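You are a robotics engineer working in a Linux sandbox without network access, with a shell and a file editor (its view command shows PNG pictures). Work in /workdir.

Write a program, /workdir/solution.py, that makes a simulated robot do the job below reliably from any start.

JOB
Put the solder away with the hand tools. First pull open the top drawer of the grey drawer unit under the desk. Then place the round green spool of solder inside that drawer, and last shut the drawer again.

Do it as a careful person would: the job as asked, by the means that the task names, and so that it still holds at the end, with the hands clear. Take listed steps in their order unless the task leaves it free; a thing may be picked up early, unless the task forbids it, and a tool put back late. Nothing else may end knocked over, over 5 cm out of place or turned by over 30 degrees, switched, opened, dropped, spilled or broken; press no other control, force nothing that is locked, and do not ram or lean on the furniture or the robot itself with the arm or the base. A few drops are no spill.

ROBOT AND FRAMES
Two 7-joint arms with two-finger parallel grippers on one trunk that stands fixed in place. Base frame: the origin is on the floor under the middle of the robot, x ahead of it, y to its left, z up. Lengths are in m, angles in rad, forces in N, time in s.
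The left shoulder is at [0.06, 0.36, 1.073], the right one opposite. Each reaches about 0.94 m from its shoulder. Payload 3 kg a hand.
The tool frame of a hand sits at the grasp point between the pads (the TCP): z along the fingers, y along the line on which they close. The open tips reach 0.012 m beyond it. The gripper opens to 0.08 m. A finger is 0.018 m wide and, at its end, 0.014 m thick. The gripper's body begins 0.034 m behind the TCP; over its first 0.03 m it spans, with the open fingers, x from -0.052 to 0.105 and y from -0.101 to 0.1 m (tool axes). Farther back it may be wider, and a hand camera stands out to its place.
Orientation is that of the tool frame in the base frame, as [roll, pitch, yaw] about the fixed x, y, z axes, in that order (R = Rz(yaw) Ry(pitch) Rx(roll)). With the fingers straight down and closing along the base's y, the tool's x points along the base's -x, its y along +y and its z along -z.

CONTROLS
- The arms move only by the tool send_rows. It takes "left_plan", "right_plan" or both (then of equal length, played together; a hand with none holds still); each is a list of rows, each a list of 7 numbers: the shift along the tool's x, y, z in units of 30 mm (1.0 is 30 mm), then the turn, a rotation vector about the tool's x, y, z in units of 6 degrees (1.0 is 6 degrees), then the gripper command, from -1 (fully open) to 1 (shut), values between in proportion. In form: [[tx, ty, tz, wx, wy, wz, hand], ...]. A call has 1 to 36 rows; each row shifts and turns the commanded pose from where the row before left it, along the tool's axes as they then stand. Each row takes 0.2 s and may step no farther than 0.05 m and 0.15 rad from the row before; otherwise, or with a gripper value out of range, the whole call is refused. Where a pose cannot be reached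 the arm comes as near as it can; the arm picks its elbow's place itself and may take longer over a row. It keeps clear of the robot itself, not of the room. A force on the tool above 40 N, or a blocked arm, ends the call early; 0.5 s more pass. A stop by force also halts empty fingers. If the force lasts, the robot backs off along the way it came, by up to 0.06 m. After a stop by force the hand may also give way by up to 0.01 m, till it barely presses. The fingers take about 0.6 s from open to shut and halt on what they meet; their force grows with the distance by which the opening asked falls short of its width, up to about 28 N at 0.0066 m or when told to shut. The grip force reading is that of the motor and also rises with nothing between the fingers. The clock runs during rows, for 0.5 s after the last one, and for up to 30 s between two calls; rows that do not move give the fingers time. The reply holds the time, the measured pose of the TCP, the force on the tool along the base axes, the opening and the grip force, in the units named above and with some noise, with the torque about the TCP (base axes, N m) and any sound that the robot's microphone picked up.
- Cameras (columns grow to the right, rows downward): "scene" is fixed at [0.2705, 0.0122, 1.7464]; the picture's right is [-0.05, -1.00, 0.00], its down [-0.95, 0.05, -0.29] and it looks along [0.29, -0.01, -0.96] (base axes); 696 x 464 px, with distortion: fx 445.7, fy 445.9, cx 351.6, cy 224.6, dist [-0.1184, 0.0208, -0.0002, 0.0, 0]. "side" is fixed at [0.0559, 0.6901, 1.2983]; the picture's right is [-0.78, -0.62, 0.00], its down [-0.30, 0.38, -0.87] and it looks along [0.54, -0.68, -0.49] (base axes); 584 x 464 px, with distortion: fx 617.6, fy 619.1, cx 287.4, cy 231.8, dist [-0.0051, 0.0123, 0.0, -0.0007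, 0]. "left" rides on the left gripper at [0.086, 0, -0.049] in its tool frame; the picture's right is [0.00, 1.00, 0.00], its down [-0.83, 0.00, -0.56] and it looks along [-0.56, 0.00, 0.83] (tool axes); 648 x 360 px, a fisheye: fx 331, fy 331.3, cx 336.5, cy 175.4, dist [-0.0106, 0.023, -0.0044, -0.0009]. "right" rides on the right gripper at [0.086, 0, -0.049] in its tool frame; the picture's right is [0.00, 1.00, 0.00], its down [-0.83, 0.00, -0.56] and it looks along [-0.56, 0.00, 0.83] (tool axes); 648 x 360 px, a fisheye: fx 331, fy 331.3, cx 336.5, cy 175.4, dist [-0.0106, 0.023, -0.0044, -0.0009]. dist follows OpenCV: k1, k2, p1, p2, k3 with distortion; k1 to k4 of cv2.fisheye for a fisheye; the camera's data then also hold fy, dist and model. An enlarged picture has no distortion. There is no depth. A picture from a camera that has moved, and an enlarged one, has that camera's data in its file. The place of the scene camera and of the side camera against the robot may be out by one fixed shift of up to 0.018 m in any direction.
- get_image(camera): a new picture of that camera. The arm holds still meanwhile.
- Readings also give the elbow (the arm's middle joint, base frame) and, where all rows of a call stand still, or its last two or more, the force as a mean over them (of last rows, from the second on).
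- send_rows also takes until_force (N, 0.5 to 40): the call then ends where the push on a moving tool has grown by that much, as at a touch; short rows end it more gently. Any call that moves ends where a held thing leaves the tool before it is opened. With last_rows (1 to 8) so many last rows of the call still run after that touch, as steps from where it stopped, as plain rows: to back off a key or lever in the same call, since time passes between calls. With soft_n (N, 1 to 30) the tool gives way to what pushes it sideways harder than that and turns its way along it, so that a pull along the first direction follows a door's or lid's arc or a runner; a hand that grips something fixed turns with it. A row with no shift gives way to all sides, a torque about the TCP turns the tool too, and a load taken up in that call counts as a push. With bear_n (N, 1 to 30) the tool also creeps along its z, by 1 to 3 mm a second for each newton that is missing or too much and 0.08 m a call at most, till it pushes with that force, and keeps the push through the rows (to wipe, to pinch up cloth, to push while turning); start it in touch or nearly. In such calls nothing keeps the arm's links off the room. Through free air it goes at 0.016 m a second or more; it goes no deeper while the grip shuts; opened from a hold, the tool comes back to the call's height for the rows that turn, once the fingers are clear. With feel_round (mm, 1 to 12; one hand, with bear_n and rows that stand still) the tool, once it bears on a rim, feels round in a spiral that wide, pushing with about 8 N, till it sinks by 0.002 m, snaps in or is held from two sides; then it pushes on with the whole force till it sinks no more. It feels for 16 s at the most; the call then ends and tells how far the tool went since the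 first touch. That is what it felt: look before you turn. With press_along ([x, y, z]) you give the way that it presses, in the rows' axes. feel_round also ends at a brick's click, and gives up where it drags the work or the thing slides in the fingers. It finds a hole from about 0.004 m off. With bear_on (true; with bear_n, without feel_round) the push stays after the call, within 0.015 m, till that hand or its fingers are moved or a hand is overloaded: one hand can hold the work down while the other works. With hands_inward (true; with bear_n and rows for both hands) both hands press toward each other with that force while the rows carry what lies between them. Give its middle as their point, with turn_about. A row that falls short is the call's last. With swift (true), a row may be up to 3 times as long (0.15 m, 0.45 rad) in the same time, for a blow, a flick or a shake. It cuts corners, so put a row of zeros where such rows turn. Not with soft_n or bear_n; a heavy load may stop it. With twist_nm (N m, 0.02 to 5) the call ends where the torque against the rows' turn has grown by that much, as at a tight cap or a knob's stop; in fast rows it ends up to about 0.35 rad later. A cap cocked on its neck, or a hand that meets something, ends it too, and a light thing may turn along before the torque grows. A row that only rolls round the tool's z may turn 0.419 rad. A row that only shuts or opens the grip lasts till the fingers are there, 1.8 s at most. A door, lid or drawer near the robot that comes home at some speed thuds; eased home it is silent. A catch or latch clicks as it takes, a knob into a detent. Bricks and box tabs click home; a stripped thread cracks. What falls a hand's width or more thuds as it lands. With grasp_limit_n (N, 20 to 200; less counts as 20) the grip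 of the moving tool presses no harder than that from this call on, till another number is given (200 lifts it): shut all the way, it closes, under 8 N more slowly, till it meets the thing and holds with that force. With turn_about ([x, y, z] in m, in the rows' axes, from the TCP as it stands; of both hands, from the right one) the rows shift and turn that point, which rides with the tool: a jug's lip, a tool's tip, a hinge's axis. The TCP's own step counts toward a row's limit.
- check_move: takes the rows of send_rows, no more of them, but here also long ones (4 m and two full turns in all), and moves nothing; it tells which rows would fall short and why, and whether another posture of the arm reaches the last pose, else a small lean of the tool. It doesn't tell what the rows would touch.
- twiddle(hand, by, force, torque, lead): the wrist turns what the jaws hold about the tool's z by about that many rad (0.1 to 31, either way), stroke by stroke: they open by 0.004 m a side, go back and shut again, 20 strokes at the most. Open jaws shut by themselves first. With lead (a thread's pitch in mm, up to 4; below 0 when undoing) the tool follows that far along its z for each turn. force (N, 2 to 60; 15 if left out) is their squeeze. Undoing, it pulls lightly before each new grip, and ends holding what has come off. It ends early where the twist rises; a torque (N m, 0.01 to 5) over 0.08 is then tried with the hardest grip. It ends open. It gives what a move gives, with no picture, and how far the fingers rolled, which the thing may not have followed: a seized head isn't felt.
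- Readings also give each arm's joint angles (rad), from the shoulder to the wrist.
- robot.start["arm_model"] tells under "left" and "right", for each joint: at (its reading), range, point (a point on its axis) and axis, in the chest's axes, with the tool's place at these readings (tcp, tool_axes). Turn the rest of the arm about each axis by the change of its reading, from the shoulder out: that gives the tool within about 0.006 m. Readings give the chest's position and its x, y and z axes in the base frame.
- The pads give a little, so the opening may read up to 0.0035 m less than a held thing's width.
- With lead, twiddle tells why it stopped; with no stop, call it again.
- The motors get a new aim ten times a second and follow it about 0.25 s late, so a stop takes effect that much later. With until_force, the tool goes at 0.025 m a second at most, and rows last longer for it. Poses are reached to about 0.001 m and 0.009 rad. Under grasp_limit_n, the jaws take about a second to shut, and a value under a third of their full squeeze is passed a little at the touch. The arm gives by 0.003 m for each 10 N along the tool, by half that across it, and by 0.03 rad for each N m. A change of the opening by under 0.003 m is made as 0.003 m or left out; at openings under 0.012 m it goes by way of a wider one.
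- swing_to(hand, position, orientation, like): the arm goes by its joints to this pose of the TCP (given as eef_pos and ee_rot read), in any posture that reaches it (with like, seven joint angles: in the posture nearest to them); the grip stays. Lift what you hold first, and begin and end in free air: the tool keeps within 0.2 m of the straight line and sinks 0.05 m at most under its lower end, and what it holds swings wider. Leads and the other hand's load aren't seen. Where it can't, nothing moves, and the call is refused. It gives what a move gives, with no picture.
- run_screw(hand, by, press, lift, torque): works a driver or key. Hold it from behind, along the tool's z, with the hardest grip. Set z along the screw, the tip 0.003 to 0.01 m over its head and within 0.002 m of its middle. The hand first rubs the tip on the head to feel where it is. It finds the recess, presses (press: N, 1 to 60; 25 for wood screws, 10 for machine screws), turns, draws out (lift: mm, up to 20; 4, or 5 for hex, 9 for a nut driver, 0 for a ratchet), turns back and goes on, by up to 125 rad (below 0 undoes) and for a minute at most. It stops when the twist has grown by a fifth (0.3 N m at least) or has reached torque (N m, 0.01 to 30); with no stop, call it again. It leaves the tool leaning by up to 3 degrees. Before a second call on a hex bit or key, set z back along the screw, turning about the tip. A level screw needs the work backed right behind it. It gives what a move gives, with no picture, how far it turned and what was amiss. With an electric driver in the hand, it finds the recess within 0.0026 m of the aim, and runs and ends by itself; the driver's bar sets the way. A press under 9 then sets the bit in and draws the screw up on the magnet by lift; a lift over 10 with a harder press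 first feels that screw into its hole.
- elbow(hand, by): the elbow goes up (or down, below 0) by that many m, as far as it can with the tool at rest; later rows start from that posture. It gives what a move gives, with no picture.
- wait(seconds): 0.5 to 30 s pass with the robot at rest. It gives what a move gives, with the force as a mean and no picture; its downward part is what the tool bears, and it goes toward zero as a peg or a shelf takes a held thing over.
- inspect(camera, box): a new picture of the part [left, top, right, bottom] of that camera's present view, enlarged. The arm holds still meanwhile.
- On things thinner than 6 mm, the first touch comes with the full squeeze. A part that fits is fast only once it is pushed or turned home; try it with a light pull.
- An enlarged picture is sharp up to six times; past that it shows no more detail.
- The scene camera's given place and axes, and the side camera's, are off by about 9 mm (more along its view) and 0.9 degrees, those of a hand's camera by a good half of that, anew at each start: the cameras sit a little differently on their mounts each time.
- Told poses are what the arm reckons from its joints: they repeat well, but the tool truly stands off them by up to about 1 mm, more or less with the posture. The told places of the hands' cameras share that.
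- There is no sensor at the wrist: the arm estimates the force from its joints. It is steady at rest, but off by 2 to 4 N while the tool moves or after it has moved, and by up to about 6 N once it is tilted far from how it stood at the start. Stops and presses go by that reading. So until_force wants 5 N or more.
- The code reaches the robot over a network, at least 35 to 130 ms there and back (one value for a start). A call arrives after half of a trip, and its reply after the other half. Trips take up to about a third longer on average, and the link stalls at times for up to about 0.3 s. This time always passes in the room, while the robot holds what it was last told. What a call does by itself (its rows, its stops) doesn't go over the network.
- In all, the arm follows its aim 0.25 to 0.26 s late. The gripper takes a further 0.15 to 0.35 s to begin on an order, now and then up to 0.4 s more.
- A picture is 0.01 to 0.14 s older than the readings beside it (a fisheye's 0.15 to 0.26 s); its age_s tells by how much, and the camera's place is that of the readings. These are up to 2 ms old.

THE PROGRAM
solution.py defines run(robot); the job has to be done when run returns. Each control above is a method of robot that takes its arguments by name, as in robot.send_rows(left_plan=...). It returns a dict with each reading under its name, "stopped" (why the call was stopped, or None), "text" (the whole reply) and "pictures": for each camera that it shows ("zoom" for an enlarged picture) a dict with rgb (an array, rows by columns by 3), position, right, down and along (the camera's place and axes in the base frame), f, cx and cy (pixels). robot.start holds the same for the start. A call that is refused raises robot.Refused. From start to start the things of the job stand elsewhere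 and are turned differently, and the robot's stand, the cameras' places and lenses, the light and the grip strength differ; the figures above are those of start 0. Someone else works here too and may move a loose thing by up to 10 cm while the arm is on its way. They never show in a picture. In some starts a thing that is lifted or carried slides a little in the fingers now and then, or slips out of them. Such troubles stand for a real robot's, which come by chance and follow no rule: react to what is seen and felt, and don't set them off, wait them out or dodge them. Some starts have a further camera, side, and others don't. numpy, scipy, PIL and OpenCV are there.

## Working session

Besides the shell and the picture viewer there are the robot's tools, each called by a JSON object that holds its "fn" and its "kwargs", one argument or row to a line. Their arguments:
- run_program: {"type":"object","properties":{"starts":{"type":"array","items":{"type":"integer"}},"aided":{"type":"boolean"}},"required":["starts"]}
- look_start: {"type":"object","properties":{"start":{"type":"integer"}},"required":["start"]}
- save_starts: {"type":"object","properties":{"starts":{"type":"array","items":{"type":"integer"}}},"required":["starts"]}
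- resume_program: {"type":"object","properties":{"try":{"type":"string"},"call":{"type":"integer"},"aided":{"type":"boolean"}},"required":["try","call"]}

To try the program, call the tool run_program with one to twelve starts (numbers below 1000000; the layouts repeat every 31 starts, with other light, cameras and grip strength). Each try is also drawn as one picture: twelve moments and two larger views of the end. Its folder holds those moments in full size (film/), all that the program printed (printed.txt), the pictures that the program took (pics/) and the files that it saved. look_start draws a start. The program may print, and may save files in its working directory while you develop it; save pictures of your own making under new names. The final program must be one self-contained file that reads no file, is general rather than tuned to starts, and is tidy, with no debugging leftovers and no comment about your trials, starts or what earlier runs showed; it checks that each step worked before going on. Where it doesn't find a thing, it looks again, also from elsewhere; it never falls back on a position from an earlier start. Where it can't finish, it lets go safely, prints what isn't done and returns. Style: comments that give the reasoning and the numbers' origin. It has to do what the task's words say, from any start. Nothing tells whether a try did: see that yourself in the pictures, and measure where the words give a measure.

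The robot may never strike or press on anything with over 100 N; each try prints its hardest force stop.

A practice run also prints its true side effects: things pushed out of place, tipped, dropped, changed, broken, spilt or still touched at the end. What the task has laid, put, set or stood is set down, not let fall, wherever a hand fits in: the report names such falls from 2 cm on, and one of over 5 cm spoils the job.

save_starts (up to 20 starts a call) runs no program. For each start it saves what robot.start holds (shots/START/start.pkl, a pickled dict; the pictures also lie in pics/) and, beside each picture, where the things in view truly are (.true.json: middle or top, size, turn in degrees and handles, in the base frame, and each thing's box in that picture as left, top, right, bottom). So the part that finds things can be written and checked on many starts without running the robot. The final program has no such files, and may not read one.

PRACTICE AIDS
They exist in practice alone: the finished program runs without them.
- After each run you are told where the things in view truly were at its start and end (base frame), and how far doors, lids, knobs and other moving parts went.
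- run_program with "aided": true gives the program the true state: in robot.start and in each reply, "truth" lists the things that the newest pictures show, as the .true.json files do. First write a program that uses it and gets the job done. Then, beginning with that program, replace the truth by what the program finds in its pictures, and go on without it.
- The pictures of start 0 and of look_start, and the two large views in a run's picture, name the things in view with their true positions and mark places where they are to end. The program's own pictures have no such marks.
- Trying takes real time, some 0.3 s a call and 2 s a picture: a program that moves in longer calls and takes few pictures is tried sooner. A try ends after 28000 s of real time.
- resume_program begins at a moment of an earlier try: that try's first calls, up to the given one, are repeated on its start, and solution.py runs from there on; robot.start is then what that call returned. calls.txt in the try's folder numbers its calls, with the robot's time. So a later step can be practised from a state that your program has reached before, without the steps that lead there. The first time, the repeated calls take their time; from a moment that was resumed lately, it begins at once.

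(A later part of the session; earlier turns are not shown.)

```bash
cd /workdir && cat src/30_unit.py src/40_surface.py
```

```text
# ---------------------------------------------------------------- finding the drawer unit

class Unit:
    """The unit frame's place in the base frame."""

    def __init__(self, origin, yaw):
        self.origin = np.array(origin, float)
        self.yaw = yaw
        self.axes = Rotation.from_euler("z", yaw).as_matrix()

    def to_base(self, points):
        return self.origin + np.asarray(points, float) @ self.axes.T

    def from_base(self, points):
        return (np.asarray(points, float) - self.origin) @ self.axes

    def moved(self, x=0.0, y=0.0, z=0.0, yaw=0.0):
        return Unit(self.to_base([x, y, z]), self.yaw + yaw)


def under_desk(view, unit, points):
    """Whether the desk's top hides these unit-frame points from the camera."""
    eye = unit.from_base(view.eye)
    share = (eye[2] - DESK_UNDERSIDE) / (eye[2] - points[..., 2])
    return (share > 0) & (eye[0] + share * (points[..., 0] - eye[0]) > -OVERHANG - 0.015)


def find_desk_edge(views):
    """The yaw in which the desk's front edge is faced, and its distance from the base's origin.

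    The desk is far more orange than the floor or the unit. Of the straight
    borders of that colour, only the true edge lies along one line at the
    desk's height for all cameras.
    """
    warmth = [view.log_ratio(0, 2, 1.5) for view in views]
    step = 0.01
    out, across = np.arange(0.30, 1.2, step), span(1.0, 0.02)
    best = (-np.inf, 0.0, 0.0)
    for yaw in np.radians(span(88, 1)):
        points = Unit(np.zeros(3), yaw).to_base(grid(out, across, [(DESK_TOP + DESK_UNDERSIDE) / 2]))
        votes = 0
        for view, image in zip(views, warmth):
            value = view.sample(image, points).reshape(len(out), -1)
            seen = view.shows(points).reshape(len(out), -1)
            for gap in (2, 4):    # a narrow and a wide step, each about its own middle
                rise = np.clip(value[gap:] - value[:-gap], -0.4, 0.4) * (seen[gap:] & seen[:-gap])
                votes = votes + np.pad(rise.sum(1), gap // 2)
        best = max(best, (votes.max(), yaw, out[votes.argmax()]))
    return best[1:]


def guess_unit(hand_views, other_views):
    """The unit's place to a few centimetres: the grey stretch below the desk's edge.

    The fixed cameras only help with the edge: they see the white arms, which
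    are as colourless as the unit.
    """
    yaw, distance = find_desk_edge(hand_views + other_views)
    plane = Unit(heading(yaw) * (distance + OVERHANG), yaw)
    across, heights = span(1.2, 0.01), np.arange(0.08, FRONT_TOP, 0.02)
    points = grid([0.0], across, heights)
    grey = np.zeros(len(across))
    for view in hand_views:
        seen = view.shows(plane.to_base(points)) & ~under_desk(view, plane, points)
        warmth = view.sample(view.log_ratio(0, 2, 2.0), plane.to_base(points))
        if seen.any():
            # Most of what is seen there is wooden floor; the steel is much less warm than that.
            floor = np.percentile(warmth[seen], 70)
            grey += (np.clip(floor - warmth - 0.2, -0.1, 0.1) * seen).reshape(len(across), -1).sum(1)
    window = np.ones(int(2 * UNIT_HALF_WIDTH / 0.01) | 1)
    return plane.moved(y=across[np.convolve(grey, window, "same").argmax()])


def fit_unit(view, guess):
    """The unit's place to a millimetre or two, from the dark gaps round its shut fronts, or None."""
    upright_gaps = grid([0.0], [-FRONT_HALF_WIDTH, FRONT_HALF_WIDTH], np.arange(0.10, FRONT_TOP, 0.01))
    gaps = np.vstack([upright_gaps, grid([0.0], span(0.17, 0.01), TOP_GAP - DRAWER_PITCH * np.arange(3))])
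    # How much darker a pixel is than its surroundings, limited so that no single edge outvotes the gaps.
    lines = np.clip(cv2.morphologyEx(view.brightness(0.8), cv2.MORPH_BLACKHAT, np.ones((7, 7))), 0, 0.15)
    lines = blur(lines * view.clear, 1.5)

    def along(points, change):
        """A change moves the unit (x, y, yaw) and tilts the camera, which may be askew by half a degree."""
        placed = guess.moved(change[0], change[1], yaw=change[2]).to_base(points)
        return view.sample(lines, view.pivot + Rotation.from_rotvec([*change[3:], 0.0]).apply(placed - view.pivot))

    def match(change):
        return along(gaps, change).sum()

    change = max(grid(span(0.04, 0.004), span(0.048, 0.004), span(0.08, 0.02), [0.0], [0.0]), key=match)
    for _ in range(3):    # a simplex in five dimensions may stall short of the top
        change = climb(match, change, [0.002, 0.002, 0.01, 0.01, 0.01])
    # Both upright gaps have to stand out from the plain steel 12 mm beside them for most of their length.
    clear = along(upright_gaps, change) > 1.5 * along(upright_gaps * [1, 0.935, 1], change)
    return guess.moved(change[0], change[1], yaw=change[2]) if clear.reshape(2, -1).mean(1).min() > 0.5 else None


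def measure_pull(view, unit):
    """How far the top drawer stands out, seen from above, or None if that's under the desk's edge.

    The top of its front is a light band, with the black inside right behind it.
    """
    pulls, across = np.arange(0.07, 0.43, 0.001), span(0.15, 0.01)
    image = view.brightness(0.8)

    def beside_edge(offset):
        points = unit.to_base(grid(FRONT_THICKNESS - pulls + offset, across, [FRONT_TOP]))
        return np.where(view.shows(points), view.sample(image, points), np.nan).reshape(len(pulls), -1)

    # Parts of the edge that the picture doesn't show count as no step.
    step = np.median(np.nan_to_num(beside_edge(-0.002) - beside_edge(0.002)), axis=1)
    # Steel is four times as bright as the inside or more; half of that step, on the log scale, will do.
    return pulls[step.argmax()] if step.max() > 0.6 else None


def measure_ajar(shut_view, view, unit):
    """How much farther out the top drawer stands than in an earlier picture from the same place, or None."""
    # The part of the front against which the handle shows.
    patch = grid([0.0], span(0.08, 0.002), BAR_HEIGHT + np.arange(-0.06, 0.02, 0.002))
    before, image = shut_view.sample(shut_view.brightness(1.0), unit.to_base(patch)), view.brightness(1.0)
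    pulls = np.arange(-0.005, 0.08, 0.0005)
    likeness = [np.corrcoef(before, view.sample(image, unit.to_base(patch - [pull, 0, 0])))[0, 1] for pull in pulls]
    return pulls[np.argmax(likeness)] if max(likeness) > 0.6 else None


# ---------------------------------------------------------------- finding free room

class Surface:
    """A map of a level surface that tells how far each place on it is from anything that lies there."""

    CELL = 0.002

    def __init__(self, view, unit, low, high, height, grain):
        """The map covers unit-frame x and y from low to high. The bare surface's own pattern and
        the camera's noise may be grain times as steep as its calmest quarter."""
        self.low = np.array(low)
        xs, ys = (np.arange(first, last, self.CELL) for first, last in zip(low, high))
        self.places = grid(xs, ys, [height])
        points = unit.to_base(self.places)
        # Things are told by their outlines, since some tools are as black as the drawer's lining.
        # The root evens out the grain between dark and bright parts.
        smooth = np.sqrt(blur(view.rgb, 1.3) + 8)
        slope = view.sample(np.linalg.norm(np.gradient(smooth, axis=(0, 1)), axis=(0, 3)), points)
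        seen = view.shows(points)
        edges = (slope > grain * np.percentile(slope[seen], 25)).reshape(len(xs), -1)
        pieces, _ = label(edges, np.ones((3, 3)))
        edges = edges & (np.bincount(pieces.ravel())[pieces] > 8)    # smaller specks are grain or scratches
        # The largest patch is the surface itself; the others are the insides of things.
        patches, _ = label(~edges & seen.reshape(edges.shape))
        bare = patches == np.bincount(patches.ravel(), patches.ravel() > 0).argmax()
        self.distance = distance_transform_edt(np.pad(bare & (patches > 0), 1))[1:-1, 1:-1] * self.CELL

    def room(self, places):
        cells = (places[..., :2] - self.low) / self.CELL
        return map_coordinates(self.distance, [cells[..., 0], cells[..., 1]], order=1)
```

```bash
cd /workdir && cat src/50_arm.py src/60_plan.py
```

```text
# ---------------------------------------------------------------- the arms

FULLY_OPEN = 0.080
ROW_TIME, ROW_SHIFT, ROW_TURN = 0.2, 0.030, np.radians(6)    # the units of send_rows
ROWS_A_CALL = 36
BRISK, STEADY, SLIDING = 0.20, 0.10, 0.07   # top speeds in m/s: free air, with a load, with the drawer
GENTLE, CREEP = 0.02, 0.01                  # toward a touch: a stop acts 0.25 s late, so 5 or 2.5 mm on
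TURN_SPEED = 0.6                            # rad/s; a row allows 0.75
TRAVEL_HEIGHT = 0.83                        # the fingertips pass 0.04 over the spool on the desk
TURNING_HEIGHT = 0.95                       # a swing sinks by 0.05 at most, and the hand reaches 0.11 aside
STRAIGHT_ELBOW = 0.47                       # joint 4's angle at which the arm is longest
JOINT_ROOM = 0.08                           # rad to spare in each joint, as the arm's model is a little out
FLIPPED = 1.6                               # joint 5 is past a quarter turn: the wrist bends the other way


def upright(yaw, lean=0.0):
    """Tool axes with the fingers down and the camera behind them, looking along yaw.

    A lean swings the fingertips forward, toward yaw, about their closing line.
    """
    return Rotation.from_euler("zyz", [0.0, np.pi - lean, yaw]).as_matrix()


class Chain:
    """An arm's kinematics from the model that the robot tells. Works on many postures at once."""

    def __init__(self, start, name):
        model = start["arm_model"][name]
        chest, axes = np.array(start["chest position"]), np.array(start["chest axes"])
        self.home = np.array(model["at"])
        self.low, self.high = np.array(model["range"]).T
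        self.points = chest + np.array(model["point"]) @ axes
        self.joint_axes = unit_vector(np.array(model["axis"]) @ axes)
        self.tcp = chest + np.array(model["tcp"]) @ axes
        self.tool = (np.array(model["tool_axes"]) @ axes).T
        self.shoulder = self.points[0]

    def forward(self, postures):
        """The TCP, the tool's axes, and a point and the axis of each joint."""
        turn, shift = np.tile(np.eye(3), (len(postures), 1, 1)), np.zeros((len(postures), 3))
        points, axes = [], []
        for point, axis, angles in zip(self.points, self.joint_axes, (postures - self.home).T):
            points.append(turn @ point + shift)
            axes.append(turn @ axis)
            turn = turn @ Rotation.from_rotvec(angles[:, None] * axis).as_matrix()
            shift = points[-1] - turn @ point
        return turn @ self.tcp + shift, turn @ self.tool, np.stack(points, 1), np.stack(axes, 1)

    def solve(self, postures, tcp, tool, rounds=60):
        """Damped least squares from the postures toward a pose: the new postures and how easy they are.

        Ease is the least room that any joint has left, in rad, or below zero
        by the miss where the pose isn't reached.
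        """
        lever = 0.3    # weighs a rad of turn against a m of shift
        for _ in range(rounds):
            at, turned, points, axes = self.forward(postures)
            error = np.hstack([tcp - at, lever * Rotation.from_matrix(tool @ turned.swapaxes(1, 2)).as_rotvec()])
            miss = np.linalg.norm(error, axis=1)
            if miss.max() < 2e-4:
                break
            jacobian = np.concatenate([np.cross(axes, at[:, None] - points), lever * axes], 2)
            # Joints near a limit are made reluctant, as the arm's own controller makes them.
            free = np.clip(np.minimum(postures - self.low, self.high - postures) / 0.25, 0.05, 1)[..., None]
            damping = (1e-4 + 0.02 * miss)[:, None, None] * np.eye(6)
            pull = np.linalg.solve(jacobian.swapaxes(1, 2) @ (free * jacobian) + damping, error[..., None])
            step = ((free * jacobian) @ pull)[..., 0]
            step *= np.minimum(1, 0.4 / (np.abs(step).max(1, keepdims=True) + 1e-9))
            postures = np.clip(postures + step, self.low, self.high)
        room = np.minimum(postures - self.low, self.high - postures).min(1)
        return postures, np.where(miss < 1e-3, np.minimum(room, postures[:, 3] - STRAIGHT_ELBOW), -miss)

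    def ease(self, tcps, tools):
        """How easily each pose is reached in the home kind of posture: elbow up, wrist not flipped."""
        tcps, tools = np.reshape(tcps, (-1, 3)), np.reshape(tools, (-1, 3, 3))
        best = np.full(len(tcps), -np.inf)
        for roll in (-2.8, -1.0, 0.8):    # the last joint's range, covered in three tries
            seeds = np.tile(np.append(self.home[:6], roll), (len(tcps), 1))
            postures, ease = self.solve(seeds, tcps, tools)
            best = np.maximum(best, np.where(np.abs(postures[:, 4]) < FLIPPED, ease, -1.0))
        return best

    def cramped(self, posture, poses):
        """At how many poses of a path the last joint is near an end of its travel."""
        postures, count = np.array([posture]), 0
        for tcp, tool in poses:
            postures, _ = self.solve(postures, tcp, tool, rounds=8)
            count += not self.low[6] + 0.2 < postures[0, 6] < self.high[6] - 0.2
        return count


class Hand:
    """Moves one arm and takes its camera's pictures."""

    def __init__(self, robot, name):
        self.robot, self.name = robot, name
        self.chain = Chain(robot.start, name)
        self.asked_opening = FULLY_OPEN
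        self.held = 0.0    # the width of what is in the fingers
        self.parked = False
        self.read(robot.start)
        self.mount = None
        self.first_view = self.view_of(robot.start["pictures"][name])

    def read(self, reply):
        self.tcp = np.array(reply[self.name + "_eef_pos"])
        self.tool = Rotation.from_euler("xyz", reply[self.name + "_ee_rot"]).as_matrix()
        self.posture = np.array(reply[self.name + "_joint angles"])
        self.opening = reply[self.name + "_width"]
        self.stopped = reply["stopped"] or ""

    def view_of(self, picture):
        if self.mount is None and self.opening > 0.07:    # wide fingers give the best scale
            self.mount = find_mount(View(picture), self.tcp, self.tool, self.opening)
        return hand_view(picture, self.tcp, self.tool, self.opening, self.mount)

    def look(self):
        return self.view_of(self.robot.get_image(camera=self.name)["pictures"][self.name])

    def bearing(self, point):
        """The yaw at which a point lies from the shoulder."""
        dx, dy, _ = point - self.chain.shoulder
        return np.arctan2(dy, dx)

    def shortfall(self, tcp, tool):
        """How far a pose has to be drawn toward the shoulder to be in reach; below zero if it is too near."""
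        backs = span(0.2, 0.002)
        ease = self.chain.ease(tcp - np.outer(backs, heading(self.bearing(tcp))), [tool] * len(backs))
        return min(backs[ease > JOINT_ROOM], key=abs, default=np.inf)

    def drawn_in(self, tcp, tool):
        """The pose itself if it is in reach, or else the nearest on its bearing that is."""
        return tcp - min(self.shortfall(tcp, tool), 0.2) * heading(self.bearing(tcp)), tool

    def path(self, poses, speed):
        """Poses a row apart along straight legs. Each leg eases in and out, so its corners aren't cut
        and nothing in the drawer is set rolling."""
        def leg(start, start_tool, end, turn):
            seconds = max(np.linalg.norm(end - start) / speed, np.linalg.norm(turn) / TURN_SPEED)
            rows = int(np.ceil(seconds / ROW_TIME)) + (seconds > ROW_TIME) + (seconds == 0)
            pace = np.minimum(np.minimum(np.arange(1, rows + 1), np.arange(rows, 0, -1)), 2) / 2
            return [(start + (end - start) * share, start_tool @ Rotation.from_rotvec(turn * share).as_matrix())
                    for share in np.cumsum(pace) / pace.sum()]

        path = [(self.tcp, self.tool)]
        for end, end_tool in poses:
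            turn = Rotation.from_matrix(path[-1][1].T @ end_tool).as_rotvec()
            angle = np.linalg.norm(turn)
            ways = [leg(*path[-1], end, turn)]
            if angle > 1.0:    # the wrist may run out of travel on the short way round
                ways.append(leg(*path[-1], end, turn * (1 - 2 * np.pi / angle)))
                ways.sort(key=lambda way: self.chain.cramped(self.posture, path + way))
            path += ways[0]
        return path[1:]

    def plan(self, path):
        """The argument of send_rows that leads from the present pose through the path."""
        grip = float(1 - 2 * self.asked_opening / FULLY_OPEN)
        rows = [[*(tool.T @ (end - start) / ROW_SHIFT).tolist(),
                 *(Rotation.from_matrix(tool.T @ end_tool).as_rotvec() / ROW_TURN).tolist(), grip]
                for (start, tool), (end, end_tool) in zip([(self.tcp, self.tool), *path], path)]
        return {self.name + "_plan": rows}

    def is_at(self, tcp, tool):
        # Several times the 1 mm and 0.009 rad to which poses are reached.
        return (np.linalg.norm(tcp - self.tcp) < 0.005
                and Rotation.from_matrix(self.tool.T @ tool).magnitude() < 0.04)

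    def follow(self, path, **options):
        """Sends a path in as many calls as it takes, but no farther once the hand is off it."""
        self.parked = False
        for first in range(0, len(path), ROWS_A_CALL):
            part = path[first:first + ROWS_A_CALL]
            self.read(self.robot.send_rows(**self.plan(part), **options))
            if self.opening < self.held - 0.003:    # about what the pads give
                self.confirm_hold()
            if self.stopped or not self.is_at(*part[-1]):
                break

    def confirm_hold(self):
        """The fingers have come closer. Empty ones shut all the way within 0.6 s."""
        self.opening = self.held = self.robot.wait(seconds=0.6)[self.name + "_width"]
        if self.held < 0.005:
            self.held = 0.0
            raise Dropped(f"the {self.name} hand lost its hold")

    def can_follow(self, *poses):
        """Asks the robot, which also knows its own body's shape."""
        return "fall short" not in self.robot.check_move(**self.plan(poses))["text"]

    def glide(self, *poses, speed=BRISK):
        """Goes through the poses, and makes sure that it got to the last."""
        self.follow(self.path(poses, speed))
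        if "held thing left" in self.stopped:    # the robot may tell of a loss a move later than the fingers do
            self.follow(self.path(poses, speed))
        # Only a small remainder is safe to make good in a straight line.
        if not (self.stopped or self.is_at(*poses[-1])) and np.linalg.norm(poses[-1][0] - self.tcp) < 0.02:
            self.follow(self.path(poses[-1:], speed))
        if not self.is_at(*poses[-1]):
            raise Blocked(f"the {self.name} hand fell short of its aim ({self.stopped or 'out of reach'})")

    def shift(self, by):
        self.glide((self.tcp + by, self.tool), speed=STEADY)

    def feel(self, tcp, force, speed=GENTLE):
        """Goes slowly toward a place till the push has grown by force. Tells whether it ended early."""
        self.follow(self.path([(tcp, self.tool)], speed), until_force=force)
        return bool(self.stopped)

    def swing(self, tcp, tool, posture):
        self.parked = False
        self.read(self.robot.swing_to(hand=self.name, position=tcp.tolist(), like=posture.tolist(),
                                      orientation=Rotation.from_matrix(tool).as_euler("xyz").tolist()))
        if not self.is_at(tcp, tool):
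            raise Blocked(f"the {self.name} arm could not change its posture ({self.stopped})")

    def unflip(self):
        """A leaning hand may pass a straight wrist and come out flipped; only a swing undoes that.
        Tells whether there was need."""
        if abs(self.posture[4]) < FLIPPED:
            return False
        with suppress(Blocked):    # the height is what matters, and is checked next
            self.shift(UP * max(TURNING_HEIGHT - self.tcp[2], 0.0))
        if self.tcp[2] < TURNING_HEIGHT - 0.03:
            raise Blocked(f"the {self.name} arm has no room to turn its wrist back")
        yaw = self.bearing(self.tcp)
        middle_reach = self.chain.shoulder + 0.6 * heading(yaw)
        self.swing(np.append(middle_reach[:2], TURNING_HEIGHT), upright(yaw), self.chain.home)
        return True

    def travel(self, tcp, tool):
        """Straight up to a free height, across, and straight down."""
        def go():
            here, there = (np.append(place[:2], max(place[2], TRAVEL_HEIGHT)) for place in (self.tcp, tcp))
            self.glide((here, self.tool), (there, tool), (tcp, tool))

        self.unflip()
        try:
            go()
        except Blocked:
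            if not self.unflip():
                raise
            go()

    def set_opening(self, opening, **options):
        self.held = 0.0
        if opening != self.asked_opening:
            self.asked_opening = opening
            self.follow([(self.tcp, self.tool)] * 2, **options)

    def grip(self, least, most, squeeze):
        """Shuts the fingers and tells whether they have met something of that width."""
        self.set_opening(0.0, grasp_limit_n=squeeze)
        self.held = self.opening if least < self.opening < most else 0.0
        return self.held > 0


# ---------------------------------------------------------------- reaching the handle

FIRST_PULL = 0.16     # by the handle: about as far as the wrist can come back before it meets the robot's stand
FULL_PULL = 0.37      # of the runners' 0.415, so the drawer never hits their stop
LAST_PUSH = 0.12      # what is left for the handle when shutting: an upright hand still clears the desk's edge
LANE = -0.245         # unit-frame x where the hand goes up and down, clear of the handle after the first pull


def bar(unit, pull):
    return unit.to_base([-BAR_STANDOFF - pull, 0.0, BAR_HEIGHT])


def stand_clearance(tcps, tools, points):
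    """From the wrist, as three balls of 0.06 radius, to the plate that carries the arms.

    The plate's front edge is at x = 0.16, from 0.68 to 0.74 high (triangulated).
    """
    balls = np.stack([tcps - 0.25 * tools[..., 2], points[:, 4], (points[:, 3] + 3 * points[:, 4]) / 4], 1)
    ahead, aside = balls[..., 0] - 0.16, np.abs(balls[..., 2] - 0.71) - 0.03
    return np.hypot(np.maximum(ahead, 0), np.maximum(aside, 0)).min(1) - 0.06


def plan_handle_grips(unit, hands):
    """Ways to pinch the bar from above and below, best first: (hand, tool axes, posture at the turning place).

    The handle is low and may be at the very end of an arm's reach, and there
    only a flipped wrist gets the fingers level enough. So many postures are
    tried along the whole way. Above 35 degrees of pitch the gripper's body
    would meet the unit's top edge.
    """
    pitch, yaw, roll, _ = np.radians(grid([15, 20, 25, 30, 35], span(24, 8), [90, -90], range(10))).T
    level = Rotation.from_euler("zyx", np.stack([roll, np.pi / 2 + pitch, 0 * pitch], 1))
    about_closing_line = Rotation.from_rotvec(np.outer(yaw, [0, 1, 0]))
    tools = unit.axes @ (level * about_closing_line).as_matrix()
    way = [[x, 0, BAR_HEIGHT] for x in np.linspace(-BAR_STANDOFF, LANE, 8)]
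    way += [[LANE, 0, z] for z in np.linspace(BAR_HEIGHT, TURNING_HEIGHT, 10)[1:]]
    random, plans = np.random.default_rng(0), []
    for hand in hands:
        chain = hand.chain
        # Ten seeds a pose, with the elbow up and the upper arm forward; the wrist is anywhere.
        postures = random.uniform(chain.low, chain.high, (len(tools), 7))
        postures[:, :4] = random.uniform([-0.8, 1.0, -0.5, 0.8], [0.8, 1.6, 0.5, 1.8], (len(tools), 4))
        score = np.full(len(tools), 0.3)    # more room than 0.3 rad, or 4 cm to the stand, is of no further use
        for number, tcp in enumerate(unit.to_base(way)):
            postures, ease = chain.solve(postures, tcp, tools, rounds=10 if number else 80)
            clearance = stand_clearance(*chain.forward(postures)[:3])
            score = np.minimum(score, np.minimum(ease, 8 * clearance))
        # Of those with room to spare, the one squarest to the bar and midway in pitch.
        taste = 0.05 * (np.abs(pitch - np.radians(25)) + np.abs(yaw))
        plans += [(score[k] - taste[k], hand, tools[k], postures[k]) for k in np.flatnonzero(score > 0)]
    return [plan[1:] for plan in sorted(plans, key=lambda plan: -plan[0])]


# ---------------------------------------------------------------- taking and setting down the spool

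GRIP_DEPTH = 0.005          # of the TCP under the spool's top, which puts the upper flange on the pads
RELEASE_OPENING = 0.062     # 5 mm a side over the spool
CENTRED = 0.005             # off the spool's middle by less than this, the pads' flats still meet its full width
# How far short of the middle a fully stretched arm may grip. The pads' far corners, 0.012 beyond the TCP,
# then meet the rim under 30 degrees from its widest, where rubber still holds.
MOST_SHORT = 0.025
# Corners in the tool's x and y: the gripper's body, and the narrower camera and housing on either side of it.
HAND_OUTLINE = np.vstack([grid([-0.032, 0.032], [-0.101, 0.101], [0.0]), grid([-0.052, 0.105], [-0.03, 0.03], [0.0])])
FINGER_OUTLINE = grid(span(0.009, 0.009), np.array([-1, 1]) * (RELEASE_OPENING / 2 + 0.014), [0.0])


def plan_set_down(unit, pull, floor, hands):
    """The hand, TCP and tool axes that leave most room round the spool, the fingers and the gripper's body.
    None if there is no room.

    The body is 0.2 m long and goes in between the walls, so the hand's yaw
    decides which patches of the floor it can serve.
    """
    places = floor.places[floor.room(floor.places) > SPOOL_RADIUS]
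    if not len(places):
        return None
    tcps, tools, margins = [], [], []
    for yaw in np.radians(np.arange(0, 360, 10)):
        x, y, _ = (places[:, None] + HAND_OUTLINE @ upright(yaw).T).T
        margin = np.min([floor.room(places) - SPOOL_RADIUS,
                         floor.room(places[:, None] + FINGER_OUTLINE @ upright(yaw).T).min(1),
                         INSIDE_HALF_WIDTH - np.abs(y).max(0),
                         x.min(0) - (INSIDE_FRONT - pull),
                         -OVERHANG - 0.03 - x.max(0)], axis=0)    # the wrist passes the desk's edge, and is wider
        tcps.append(unit.to_base([*places[margin.argmax(), :2], DRAWER_FLOOR + SPOOL_HEIGHT - GRIP_DEPTH]))
        tools.append(upright(unit.yaw + yaw))
        margins.append(margin.max() - 0.0005 * (1 - np.cos(yaw)))    # of two alike, the one that faces the unit
    # 0.3 rad of room in every joint is worth as much as 12 mm round the hand; more of either adds nothing.
    scores = np.array([np.minimum(np.minimum(margins, 0.04 * hand.chain.ease(tcps, tools)), 0.012) for hand in hands])
    # The first hand is taken unless the other does clearly better.
    which, best = np.unravel_index((scores - 0.003 * np.arange(len(hands))[:, None]).argmax(), scores.shape)
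    return (hands[which], tcps[best], tools[best]) if scores[which, best] > 0 else None


def grasp_pose(top, yaw, lean):
    """A leaning hand has its camera on the upper side. It grips higher if its body, which begins
    0.034 behind the TCP and stands out 0.052 below it, would come within 5 mm of the desk."""
    lowest = top[2] - SPOOL_HEIGHT + 0.005 + 0.052 * np.sin(lean) - 0.034 * np.cos(lean)
    tcp = np.append(top[:2], max(top[2] - GRIP_DEPTH, lowest))
    return tcp, upright(yaw + np.pi, -lean) if lean else upright(yaw)


def grasp_shortfall(hand, top, lean):
    """By how much a hand fails to reach the spool with a centimetre to spare."""
    yaw = hand.bearing(top)
    return hand.shortfall(*grasp_pose(top + 0.01 * heading(yaw), yaw, lean))


def plan_stopover(unit, desk, top, fetcher, lean, placer):
    """The bare place on the desk nearest the spool that one hand reaches leaning and the other upright."""
    def in_reach(hand, place, lean, spare):
        yaw = hand.bearing(place)
        return hand.chain.ease(*grasp_pose(place + spare * heading(yaw), yaw, lean))[0] > 2 * JOINT_ROOM

    # 0.05 of room holds the open fingers. Every 53rd cell gives places about 15 mm apart.
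    places = unit.to_base(desk.places[desk.room(desk.places) > 0.05][::53] + UP * SPOOL_HEIGHT)
    for place in sorted(places, key=lambda place: np.linalg.norm(place - top)):
        if in_reach(placer, place, 0.0, 0.02) and in_reach(fetcher, place, lean, 0.0):
            return place
    raise Unfinished("the desk has no bare place in reach")
```

```bash
cd /workdir && cat src/70_job.py
```

```text
# ---------------------------------------------------------------- the job

HANDLE_OPENING = 0.036    # 12 mm over and under the bar, and still narrow enough for the gap behind it
FINGERTIP = 0.012         # beyond the TCP
TAKE_UP = 0.006           # the slow end of a move onto the drawer; its place is known to half of that
SHUT = 0.003              # what the pictures can tell from quite shut
CARRY_LIFT = 0.025        # over the desk, which clears a cable or a board
HOVER = 0.045             # from here the camera sees the whole spool, and the fingertips are still well over it
TOUCH, BUMP = 6, 10       # N; the force reading itself wanders by up to 4 N in a move


class Job:
    def __init__(self, robot):
        self.robot = robot
        self.hands = [Hand(robot, "left"), Hand(robot, "right")]    # the one at work comes first
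        self.unit = None
        self.pull = 0.0            # how far the drawer stands out
        self.survey = None         # the hand, its pose and its picture of the shut fronts
        self.drawer_view = None    # the latest picture into the drawer
        self.handle_grip = None
        self.taken_from = None     # the pose in which the spool was gripped
        self.twists = itertools.cycle([0.0, 0.7, -0.7])
        self.twist = next(self.twists)    # of the upright grip about the round spool

    # ---- sharing the room between the arms

    def park(self, hand):
        """High up and to its own side, where it is out of the other's way and clear of all furniture."""
        if not hand.parked:
            hand.travel(hand.chain.shoulder * [0, 1.2, 0] + [0.40, 0.0, 1.02], upright(0.0))
            hand.parked = True

    def use(self, hand):
        self.hands.sort(key=lambda other: other is not hand)
        self.park(self.hands[1])
        return hand

    def handiest(self, *poses):
        """The hand at work if it reaches all the poses, or else the one that comes nearer to that."""
        tcps, tools = map(np.array, zip(*poses))

        def fitness(hand):
            # From 0.2 beyond the robot's middle, an arm may meet the parked one.
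            own_side = 0.2 + tcps[:, 1] * np.sign(hand.chain.shoulder[1])
            return min(JOINT_ROOM, hand.chain.ease(tcps, tools).min(), own_side.min())

        return self.use(max(self.hands, key=fitness))

    def look_from(self, tcp, tool):
        """A picture from a pose, or from as near to it as a hand gets."""
        hand = self.handiest((tcp, tool))
        with suppress(Blocked):
            hand.travel(*hand.drawn_in(tcp, tool))
        hand.set_opening(FULLY_OPEN)
        return hand.look()

    # ---- seeing the drawer

    def locate_unit(self):
        """Guesses from all pictures so far and goes for a close look; if that fails, it glances round first."""
        views, scene = [hand.first_view for hand in self.hands], View(self.robot.start["pictures"]["scene"])
        for glance in (None, -0.7, 0.7, 0.0):
            if glance is not None:
                views.append(self.look_from(0.5 * heading(glance) + UP, upright(glance)))
            guess = guess_unit(views, [scene])
            self.hands.sort(key=lambda hand: np.linalg.norm(hand.chain.shoulder - guess.origin))
            # From 0.27 before the fronts, the camera sees them all past the desk's edge.
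            views.append(self.look_from(guess.to_base([-0.27, 0.0, TRAVEL_HEIGHT]), upright(guess.yaw)))
            self.unit = fit_unit(views[-1], guess)
            if self.unit is not None:
                hand = self.hands[0]
                self.survey = hand, (hand.tcp, hand.tool), views[-1]
                return
        raise Unfinished("the drawer unit was not found")

    def look_at_fronts(self):
        hand, pose, shut_view = self.survey
        self.use(hand).travel(*pose)
        hand.set_opening(FULLY_OPEN)
        return measure_ajar(shut_view, hand.look(), self.unit)

    def look_into_drawer(self, pull):
        """From over the front. The farther out it is, the more steeply the camera looks down on the floor."""
        share = np.interp(pull, [FIRST_PULL, FULL_PULL], [0, 1])
        tcp = self.unit.to_base([0.07 * share - pull, 0.0, TRAVEL_HEIGHT - 0.05 * share])
        self.drawer_view = self.look_from(tcp, upright(self.unit.yaw, -0.2 * share))
        return measure_pull(self.drawer_view, self.unit)

    def see_drawer(self):
        """Measures the pull, looking first where the front should be and then everywhere else."""
        for expected in (self.pull, FIRST_PULL, 0.0, FULL_PULL):
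            hidden_by_desk = expected < OVERHANG + INSIDE_FRONT
            pull = self.look_at_fronts() if hidden_by_desk else self.look_into_drawer(expected)
            if pull is not None:
                self.pull = pull
                return
        raise Unfinished("the pictures don't show how far the drawer is out")

    # ---- moving the drawer

    @contextmanager
    def before_handle(self, opening):
        """Brings a hand down the lane to face the handle, and takes it out the same way whatever happens there."""
        turning, lane = self.unit.to_base([[LANE, 0.0, TURNING_HEIGHT], [LANE, 0.0, BAR_HEIGHT]])
        grips = [self.handle_grip] if self.handle_grip else plan_handle_grips(self.unit, self.hands)[:6]
        for hand, tool, posture in grips:
            self.use(hand).travel(turning, upright(hand.bearing(turning)))
            usual = turning, hand.tool, hand.posture
            hand.set_opening(opening)
            with suppress(self.robot.Refused):
                hand.swing(turning, tool, posture)
                if hand.can_follow((lane, tool), (bar(self.unit, 0.002), tool), (lane, tool), (turning, tool)):
                    break
                hand.swing(*usual)
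        else:
            raise Unfinished("no arm reaches the handle")
        self.handle_grip = hand, tool, posture
        hand.glide((lane, tool))
        try:
            with suppress(Blocked, Dropped):    # the look that follows tells what is left to do
                yield hand, tool
        finally:
            hand.set_opening(opening)
            hand.glide((lane, tool), speed=STEADY)
            hand.glide((turning, tool))
            hand.swing(*usual)

    def pull_handle(self):
        with self.before_handle(HANDLE_OPENING) as (hand, tool):
            hand.glide((bar(self.unit, self.pull + 0.03), tool))
            hand.feel(bar(self.unit, self.pull), BUMP)
            # The lightest squeeze is plenty for the runners, and doesn't wrench a bar that sits off the middle.
            if hand.grip(BAR_THICKNESS - 0.004, BAR_THICKNESS + 0.004, 20):
                hand.glide((bar(self.unit, FIRST_PULL), tool), speed=SLIDING)
                self.pull = FIRST_PULL

    def push_handle(self):
        """With shut fingers on the bar, and the last 2 cm by feel, so the drawer is eased home."""
        with self.before_handle(0.0) as (hand, tool):
            def on_bar(pull):
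                return bar(self.unit, pull) - tool[:, 2] * (FINGERTIP + BAR_THICKNESS / 2), tool

            hand.glide(on_bar(self.pull + 0.015), speed=STEADY)
            if self.pull > 0.03:
                hand.glide(on_bar(self.pull - TAKE_UP), speed=GENTLE)
                hand.glide(on_bar(0.02), speed=SLIDING)
            hand.feel(on_bar(-0.008)[0], 2 * TOUCH, CREEP)    # twice a touch overcomes the runners and the catch
            self.pull = 0.0

    def slide_drawer(self, goal):
        """Moves the drawer from above, with shut fingers behind or before the top of its front.

        A hand on the handle would back into the robot's stand before the drawer is open.
        """
        def at_front(pull, height=FRONT_TOP - 0.008):
            # Near the desk the hand leans back, to keep its wrist off the edge.
            lean = np.radians(np.interp(pull, [FIRST_PULL, FULL_PULL], [15, 0]))
            return self.unit.to_base([touching - pull, 0.0, height]), upright(self.unit.yaw, lean)

        way = np.sign(goal - self.pull)
        touching = FRONT_THICKNESS + 0.009 if way > 0 else -FINGERTIP    # a finger is 0.018 wide
        beside = self.pull - way * 0.015
        hand = self.handiest(at_front(beside), at_front(goal))
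        hand.set_opening(0.0)
        with suppress(Blocked):    # the look that follows tells what is left to do
            hand.travel(*at_front(beside, FRONT_TOP + 0.03))
            if not hand.feel(at_front(beside)[0], BUMP):
                # Met at sliding speed, the drawer's mass would give the fingers a blow.
                hand.glide(at_front(self.pull + way * TAKE_UP), speed=GENTLE)
                hand.glide(at_front(goal), speed=SLIDING)
                hand.glide(at_front(goal - way * 0.015))
                self.pull = goal

    def open_drawer(self):
        self.locate_unit()
        for _ in range(6):
            if self.pull < FIRST_PULL - 0.02:    # the fingers don't fit in between the desk and the front yet
                self.pull_handle()
            else:
                self.slide_drawer(FULL_PULL)
            self.see_drawer()
            if self.pull > FULL_PULL - 0.02:
                return
        raise Unfinished("the drawer doesn't come open")

    def shut_drawer(self):
        for _ in range(6):
            if self.pull > FIRST_PULL:
                self.slide_drawer(LAST_PUSH)
            else:
                self.push_handle()
            self.see_drawer()
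            if self.pull < SHUT:
                return
        raise Unfinished("the drawer doesn't shut")

    # ---- seeing the spool

    def spool_on_desk(self, view):
        """Searches as much of the desk as the arms could reach, and more."""
        places = grid(np.arange(-OVERHANG - 0.015, 0.6, 0.004), span(0.8, 0.004), [DESK_TOP + SPOOL_HEIGHT])
        return find_spool(view, self.unit.to_base(places))

    def locate_spool(self):
        """Looks over the desk's edge, first above the unit and then to either side; a look covers some 0.6 m."""
        for along_desk in (-0.05, -0.25, 0.25, 0.55):
            view = self.look_from(self.unit.to_base([-0.04, along_desk, TURNING_HEIGHT]), upright(self.unit.yaw, 0.1))
            top = self.spool_on_desk(view)
            if top is not None:
                return top, view
        raise Unfinished("the spool was not found")

    def green_in_drawer(self):
        """The area that is green within the drawer's walls. It tells of the spool however that lies."""
        view, step = self.drawer_view, 0.002
        places = grid(np.arange(-self.pull, 0.05, step), span(INSIDE_HALF_WIDTH, step), [DRAWER_FLOOR + SPOOL_HEIGHT])
        places = self.unit.to_base(places)
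        return (view.sample(greenness(view), places) * view.shows(places)).sum() * step ** 2

    def find_room(self, top):
        """The hand that is to set the spool down, and its pose. The one nearer the spool is preferred."""
        hands = sorted(self.hands, key=lambda hand: np.linalg.norm(hand.chain.shoulder - top))
        for grain in (3.0, 4.0, 5.5):    # the lining is plain, but a dark picture is grainy
            floor = Surface(self.drawer_view, self.unit, (INSIDE_FRONT - self.pull, -INSIDE_HALF_WIDTH),
                            (-OVERHANG, INSIDE_HALF_WIDTH), DRAWER_FLOOR + 0.004, grain)    # at the tools' mid height
            plan = plan_set_down(self.unit, self.pull, floor, hands)
            if plan is not None:
                return plan
        raise Unfinished("no hand reaches a free patch of the drawer")

    # ---- moving the spool

    def pick(self, hand, top, lean):
        """Grips the spool across its flanges and lifts it. Tells whether that came about.

        Someone may move the spool meanwhile, so the hand only goes down once a
        picture from right above shows it between the fingers.
        """
        yaw = hand.bearing(top) + (0.0 if lean else self.twist)
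        self.use(hand).set_opening(FULLY_OPEN)
        tcp, tool = hand.drawn_in(*grasp_pose(top, yaw, lean))
        hand.travel(tcp - tool[:, 2] * 0.12, tool)    # a wide view, in case it has been moved
        for _ in range(4):
            top = self.spool_on_desk(hand.look())
            if top is None:
                return False
            tcp, tool = hand.drawn_in(*grasp_pose(top, yaw, lean))
            short = np.linalg.norm((top - tcp)[:2])
            if short > (MOST_SHORT if lean else CENTRED):
                return False
            if hand.is_at(tcp - tool[:, 2] * HOVER, tool):
                break
            hand.glide((tcp - tool[:, 2] * HOVER, tool), speed=STEADY)
        else:
            return False
        if hand.feel(tcp, BUMP):
            self.twist = next(self.twists)    # a finger came down on something; next time they go elsewhere
        elif hand.grip(1.5 * SPOOL_RADIUS, 2 * SPOOL_RADIUS + 0.004, 200):
            self.taken_from = hand.tcp, tool
            # Held off its middle, the spool would swing down if it were lifted, so then it only skims the desk.
            hand.shift(UP * (CARRY_LIFT if short < CENTRED else 0.002))
            return True
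        hand.set_opening(FULLY_OPEN)
        hand.shift(-tool[:, 2] * HOVER)
        return False

    def set_down(self, hand, tcp):
        """Opens the fingers only once the spool stands, which may be early or late if it has slid in them."""
        # A touch that comes early may be only the reading's wander, so it is tried again more firmly. The
        # spool can't have slid by more than its own height; a touch above that is the hand's.
        for force, early in ((TOUCH, 0.005), (BUMP, SPOOL_HEIGHT)):
            # The aim is deep enough for the fingertips themselves to touch.
            if hand.feel(tcp - UP * 0.015, force) and hand.tcp[2] < tcp[2] + early:
                break
        else:
            raise Blocked("the spool didn't come to stand")
        hand.set_opening(RELEASE_OPENING)
        hand.shift(-hand.tool[:, 2] * HOVER)

    def put_back(self):
        """If a move has failed with the spool in hand, it goes back to where it stood."""
        hand = self.hands[0]
        if hand.held:
            tcp, tool = self.taken_from
            with suppress(Dropped):
                hand.travel(tcp + UP * CARRY_LIFT, tool)
                self.set_down(hand, tcp)

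    def fetch(self, top, view, placer):
        """Brings the spool nearer. A leaning hand reaches up to 0.09 farther, but doesn't fit into the drawer."""
        options = [(max(grasp_shortfall(hand, top, lean), 0.0), lean, hand is not placer, hand)
                   for hand in self.hands for lean in np.radians([15, 25, 35, 45])]
        short, lean, _, hand = min(options, key=lambda option: option[:3])
        if short > MOST_SHORT + 0.01:
            raise Unfinished("the spool is out of reach")
        # The desk's wood grain is about twice as strong as what the drawer's lining shows.
        desk = Surface(view, self.unit, (-OVERHANG, -0.28), (0.2, 0.28), DESK_TOP, 6.5)
        stopover = plan_stopover(self.unit, desk, top, hand, lean, placer)
        if self.pick(hand, top, lean):
            tcp, tool = grasp_pose(stopover, hand.bearing(stopover), lean)
            hand.glide((np.append(tcp[:2], hand.tcp[2]), tool), speed=STEADY)
            self.set_down(hand, tcp)

    def carry_spool(self):
        """One leg of the spool's way: into the drawer if an upright hand reaches it, or else nearer."""
        top, view = self.locate_spool()
        hand, spot, tool = self.find_room(top)
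        if grasp_shortfall(hand, top, 0.0) > 0:
            self.fetch(top, view, hand)
        elif self.pick(hand, top, 0.0):
            # It leaves the desk in line with its place, so it is never over the floor.
            edge = self.unit.to_base([-OVERHANG + 0.03, self.unit.from_base(spot)[1], hand.tcp[2]])
            # The gripper's body is still above the walls at 0.10; from there on it goes by feel.
            hand.glide(hand.drawn_in(edge, tool), (np.append(spot[:2], edge[2]), tool), (spot + UP * 0.10, tool),
                       speed=STEADY)
            self.set_down(hand, spot)

    def stow_spool(self):
        green_before = self.green_in_drawer()
        for _ in range(10):
            with suppress(Blocked, Dropped):    # the next round finds the spool anew, wherever it has come to lie
                self.carry_spool()
            self.put_back()
            self.see_drawer()
            if self.green_in_drawer() > green_before + 0.0003:    # what the two rims show, edge on
                return
        raise Unfinished("the spool didn't get into the drawer")

    def clear_hands(self):
        for hand in self.hands:
            self.park(hand)


def run(robot):
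    job = Job(robot)
    steps = [("open the top drawer", job.open_drawer), ("put the spool in it", job.stow_spool),
             ("shut the drawer", job.shut_drawer), ("take the hands away", job.clear_hands)]
    for number, (_, step) in enumerate(steps):
        try:
            step()
        except (Unfinished, robot.Refused) as reason:
            with suppress(Unfinished, robot.Refused):
                job.put_back()
            print(f"Not done: {'; '.join(name for name, _ in steps[number:])}. Reason: {reason}.")
            return
    print("Done: the spool is in the top drawer, and the drawer is shut.")
```

```bash
cd /workdir && cat src/*.py > solution.py && python -m py_compile solution.py && awk 'length>120{print FILENAME": "FNR": "length}' solution.py; (python -m pyflakes solution.py || true) 2>&1 | head; tail -c 200 solution.py | cat -A | tail -3; grep -n -i -E "start [0-9]|trial|tried|earlier run|debug|imwrite|open\(|truth" solution.py; grep -n -B3 -A2 "^# -----" solution.py | head -70; cp solution.py final_v1.py
```

```text
python3.13: No module named pyflakes
            print(f"Not done: {'; '.join(name for name, _ in steps[number:])}. Reason: {reason}.")$
            return$
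    print("Done: the spool is in the top drawer, and the drawer is shut.")$
702:    tried along the whole way. Above 35 degrees of pitch the gripper's body
1065:        # A touch that comes early may be only the reading's wander, so it is tried again more firmly. The
82-    return guess + found.x * steps
83-
84-
85:# ---------------------------------------------------------------- pictures
86-
87-def blur(image, sigma):
--
189-    return view
190-
191-
192:# ---------------------------------------------------------------- finding the spool
193-
194-def circle(count):
--
258-    return top if roundness(view, green, top) > 0.75 else None
259-
260-
261:# ---------------------------------------------------------------- finding the drawer unit
262-
263-class Unit:
--
383-    return pulls[np.argmax(likeness)] if max(likeness) > 0.6 else None
384-
385-
386:# ---------------------------------------------------------------- finding free room
387-
388-class Surface:
--
415-        return map_coordinates(self.distance, [cells[..., 0], cells[..., 1]], order=1)
416-
417-
418:# ---------------------------------------------------------------- the arms
419-
420-FULLY_OPEN = 0.080
--
672-        return self.held > 0
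673-
674-
675:# ---------------------------------------------------------------- reaching the handle
676-
677-FIRST_PULL = 0.16     # by the handle: about as far as the wrist can come back before it meets the robot's stand
--
725-    return [plan[1:] for plan in sorted(plans, key=lambda plan: -plan[0])]
726-
727-
728:# ---------------------------------------------------------------- taking and setting down the spool
729-
730-GRIP_DEPTH = 0.005          # of the TCP under the spool's top, which puts the upper flange on the pads
--
794-    raise Unfinished("the desk has no bare place in reach")
795-
796-
797:# ---------------------------------------------------------------- the job
798-
799-HANDLE_OPENING = 0.036    # 12 mm over and under the bar, and still narrow enough for the gap behind it
```

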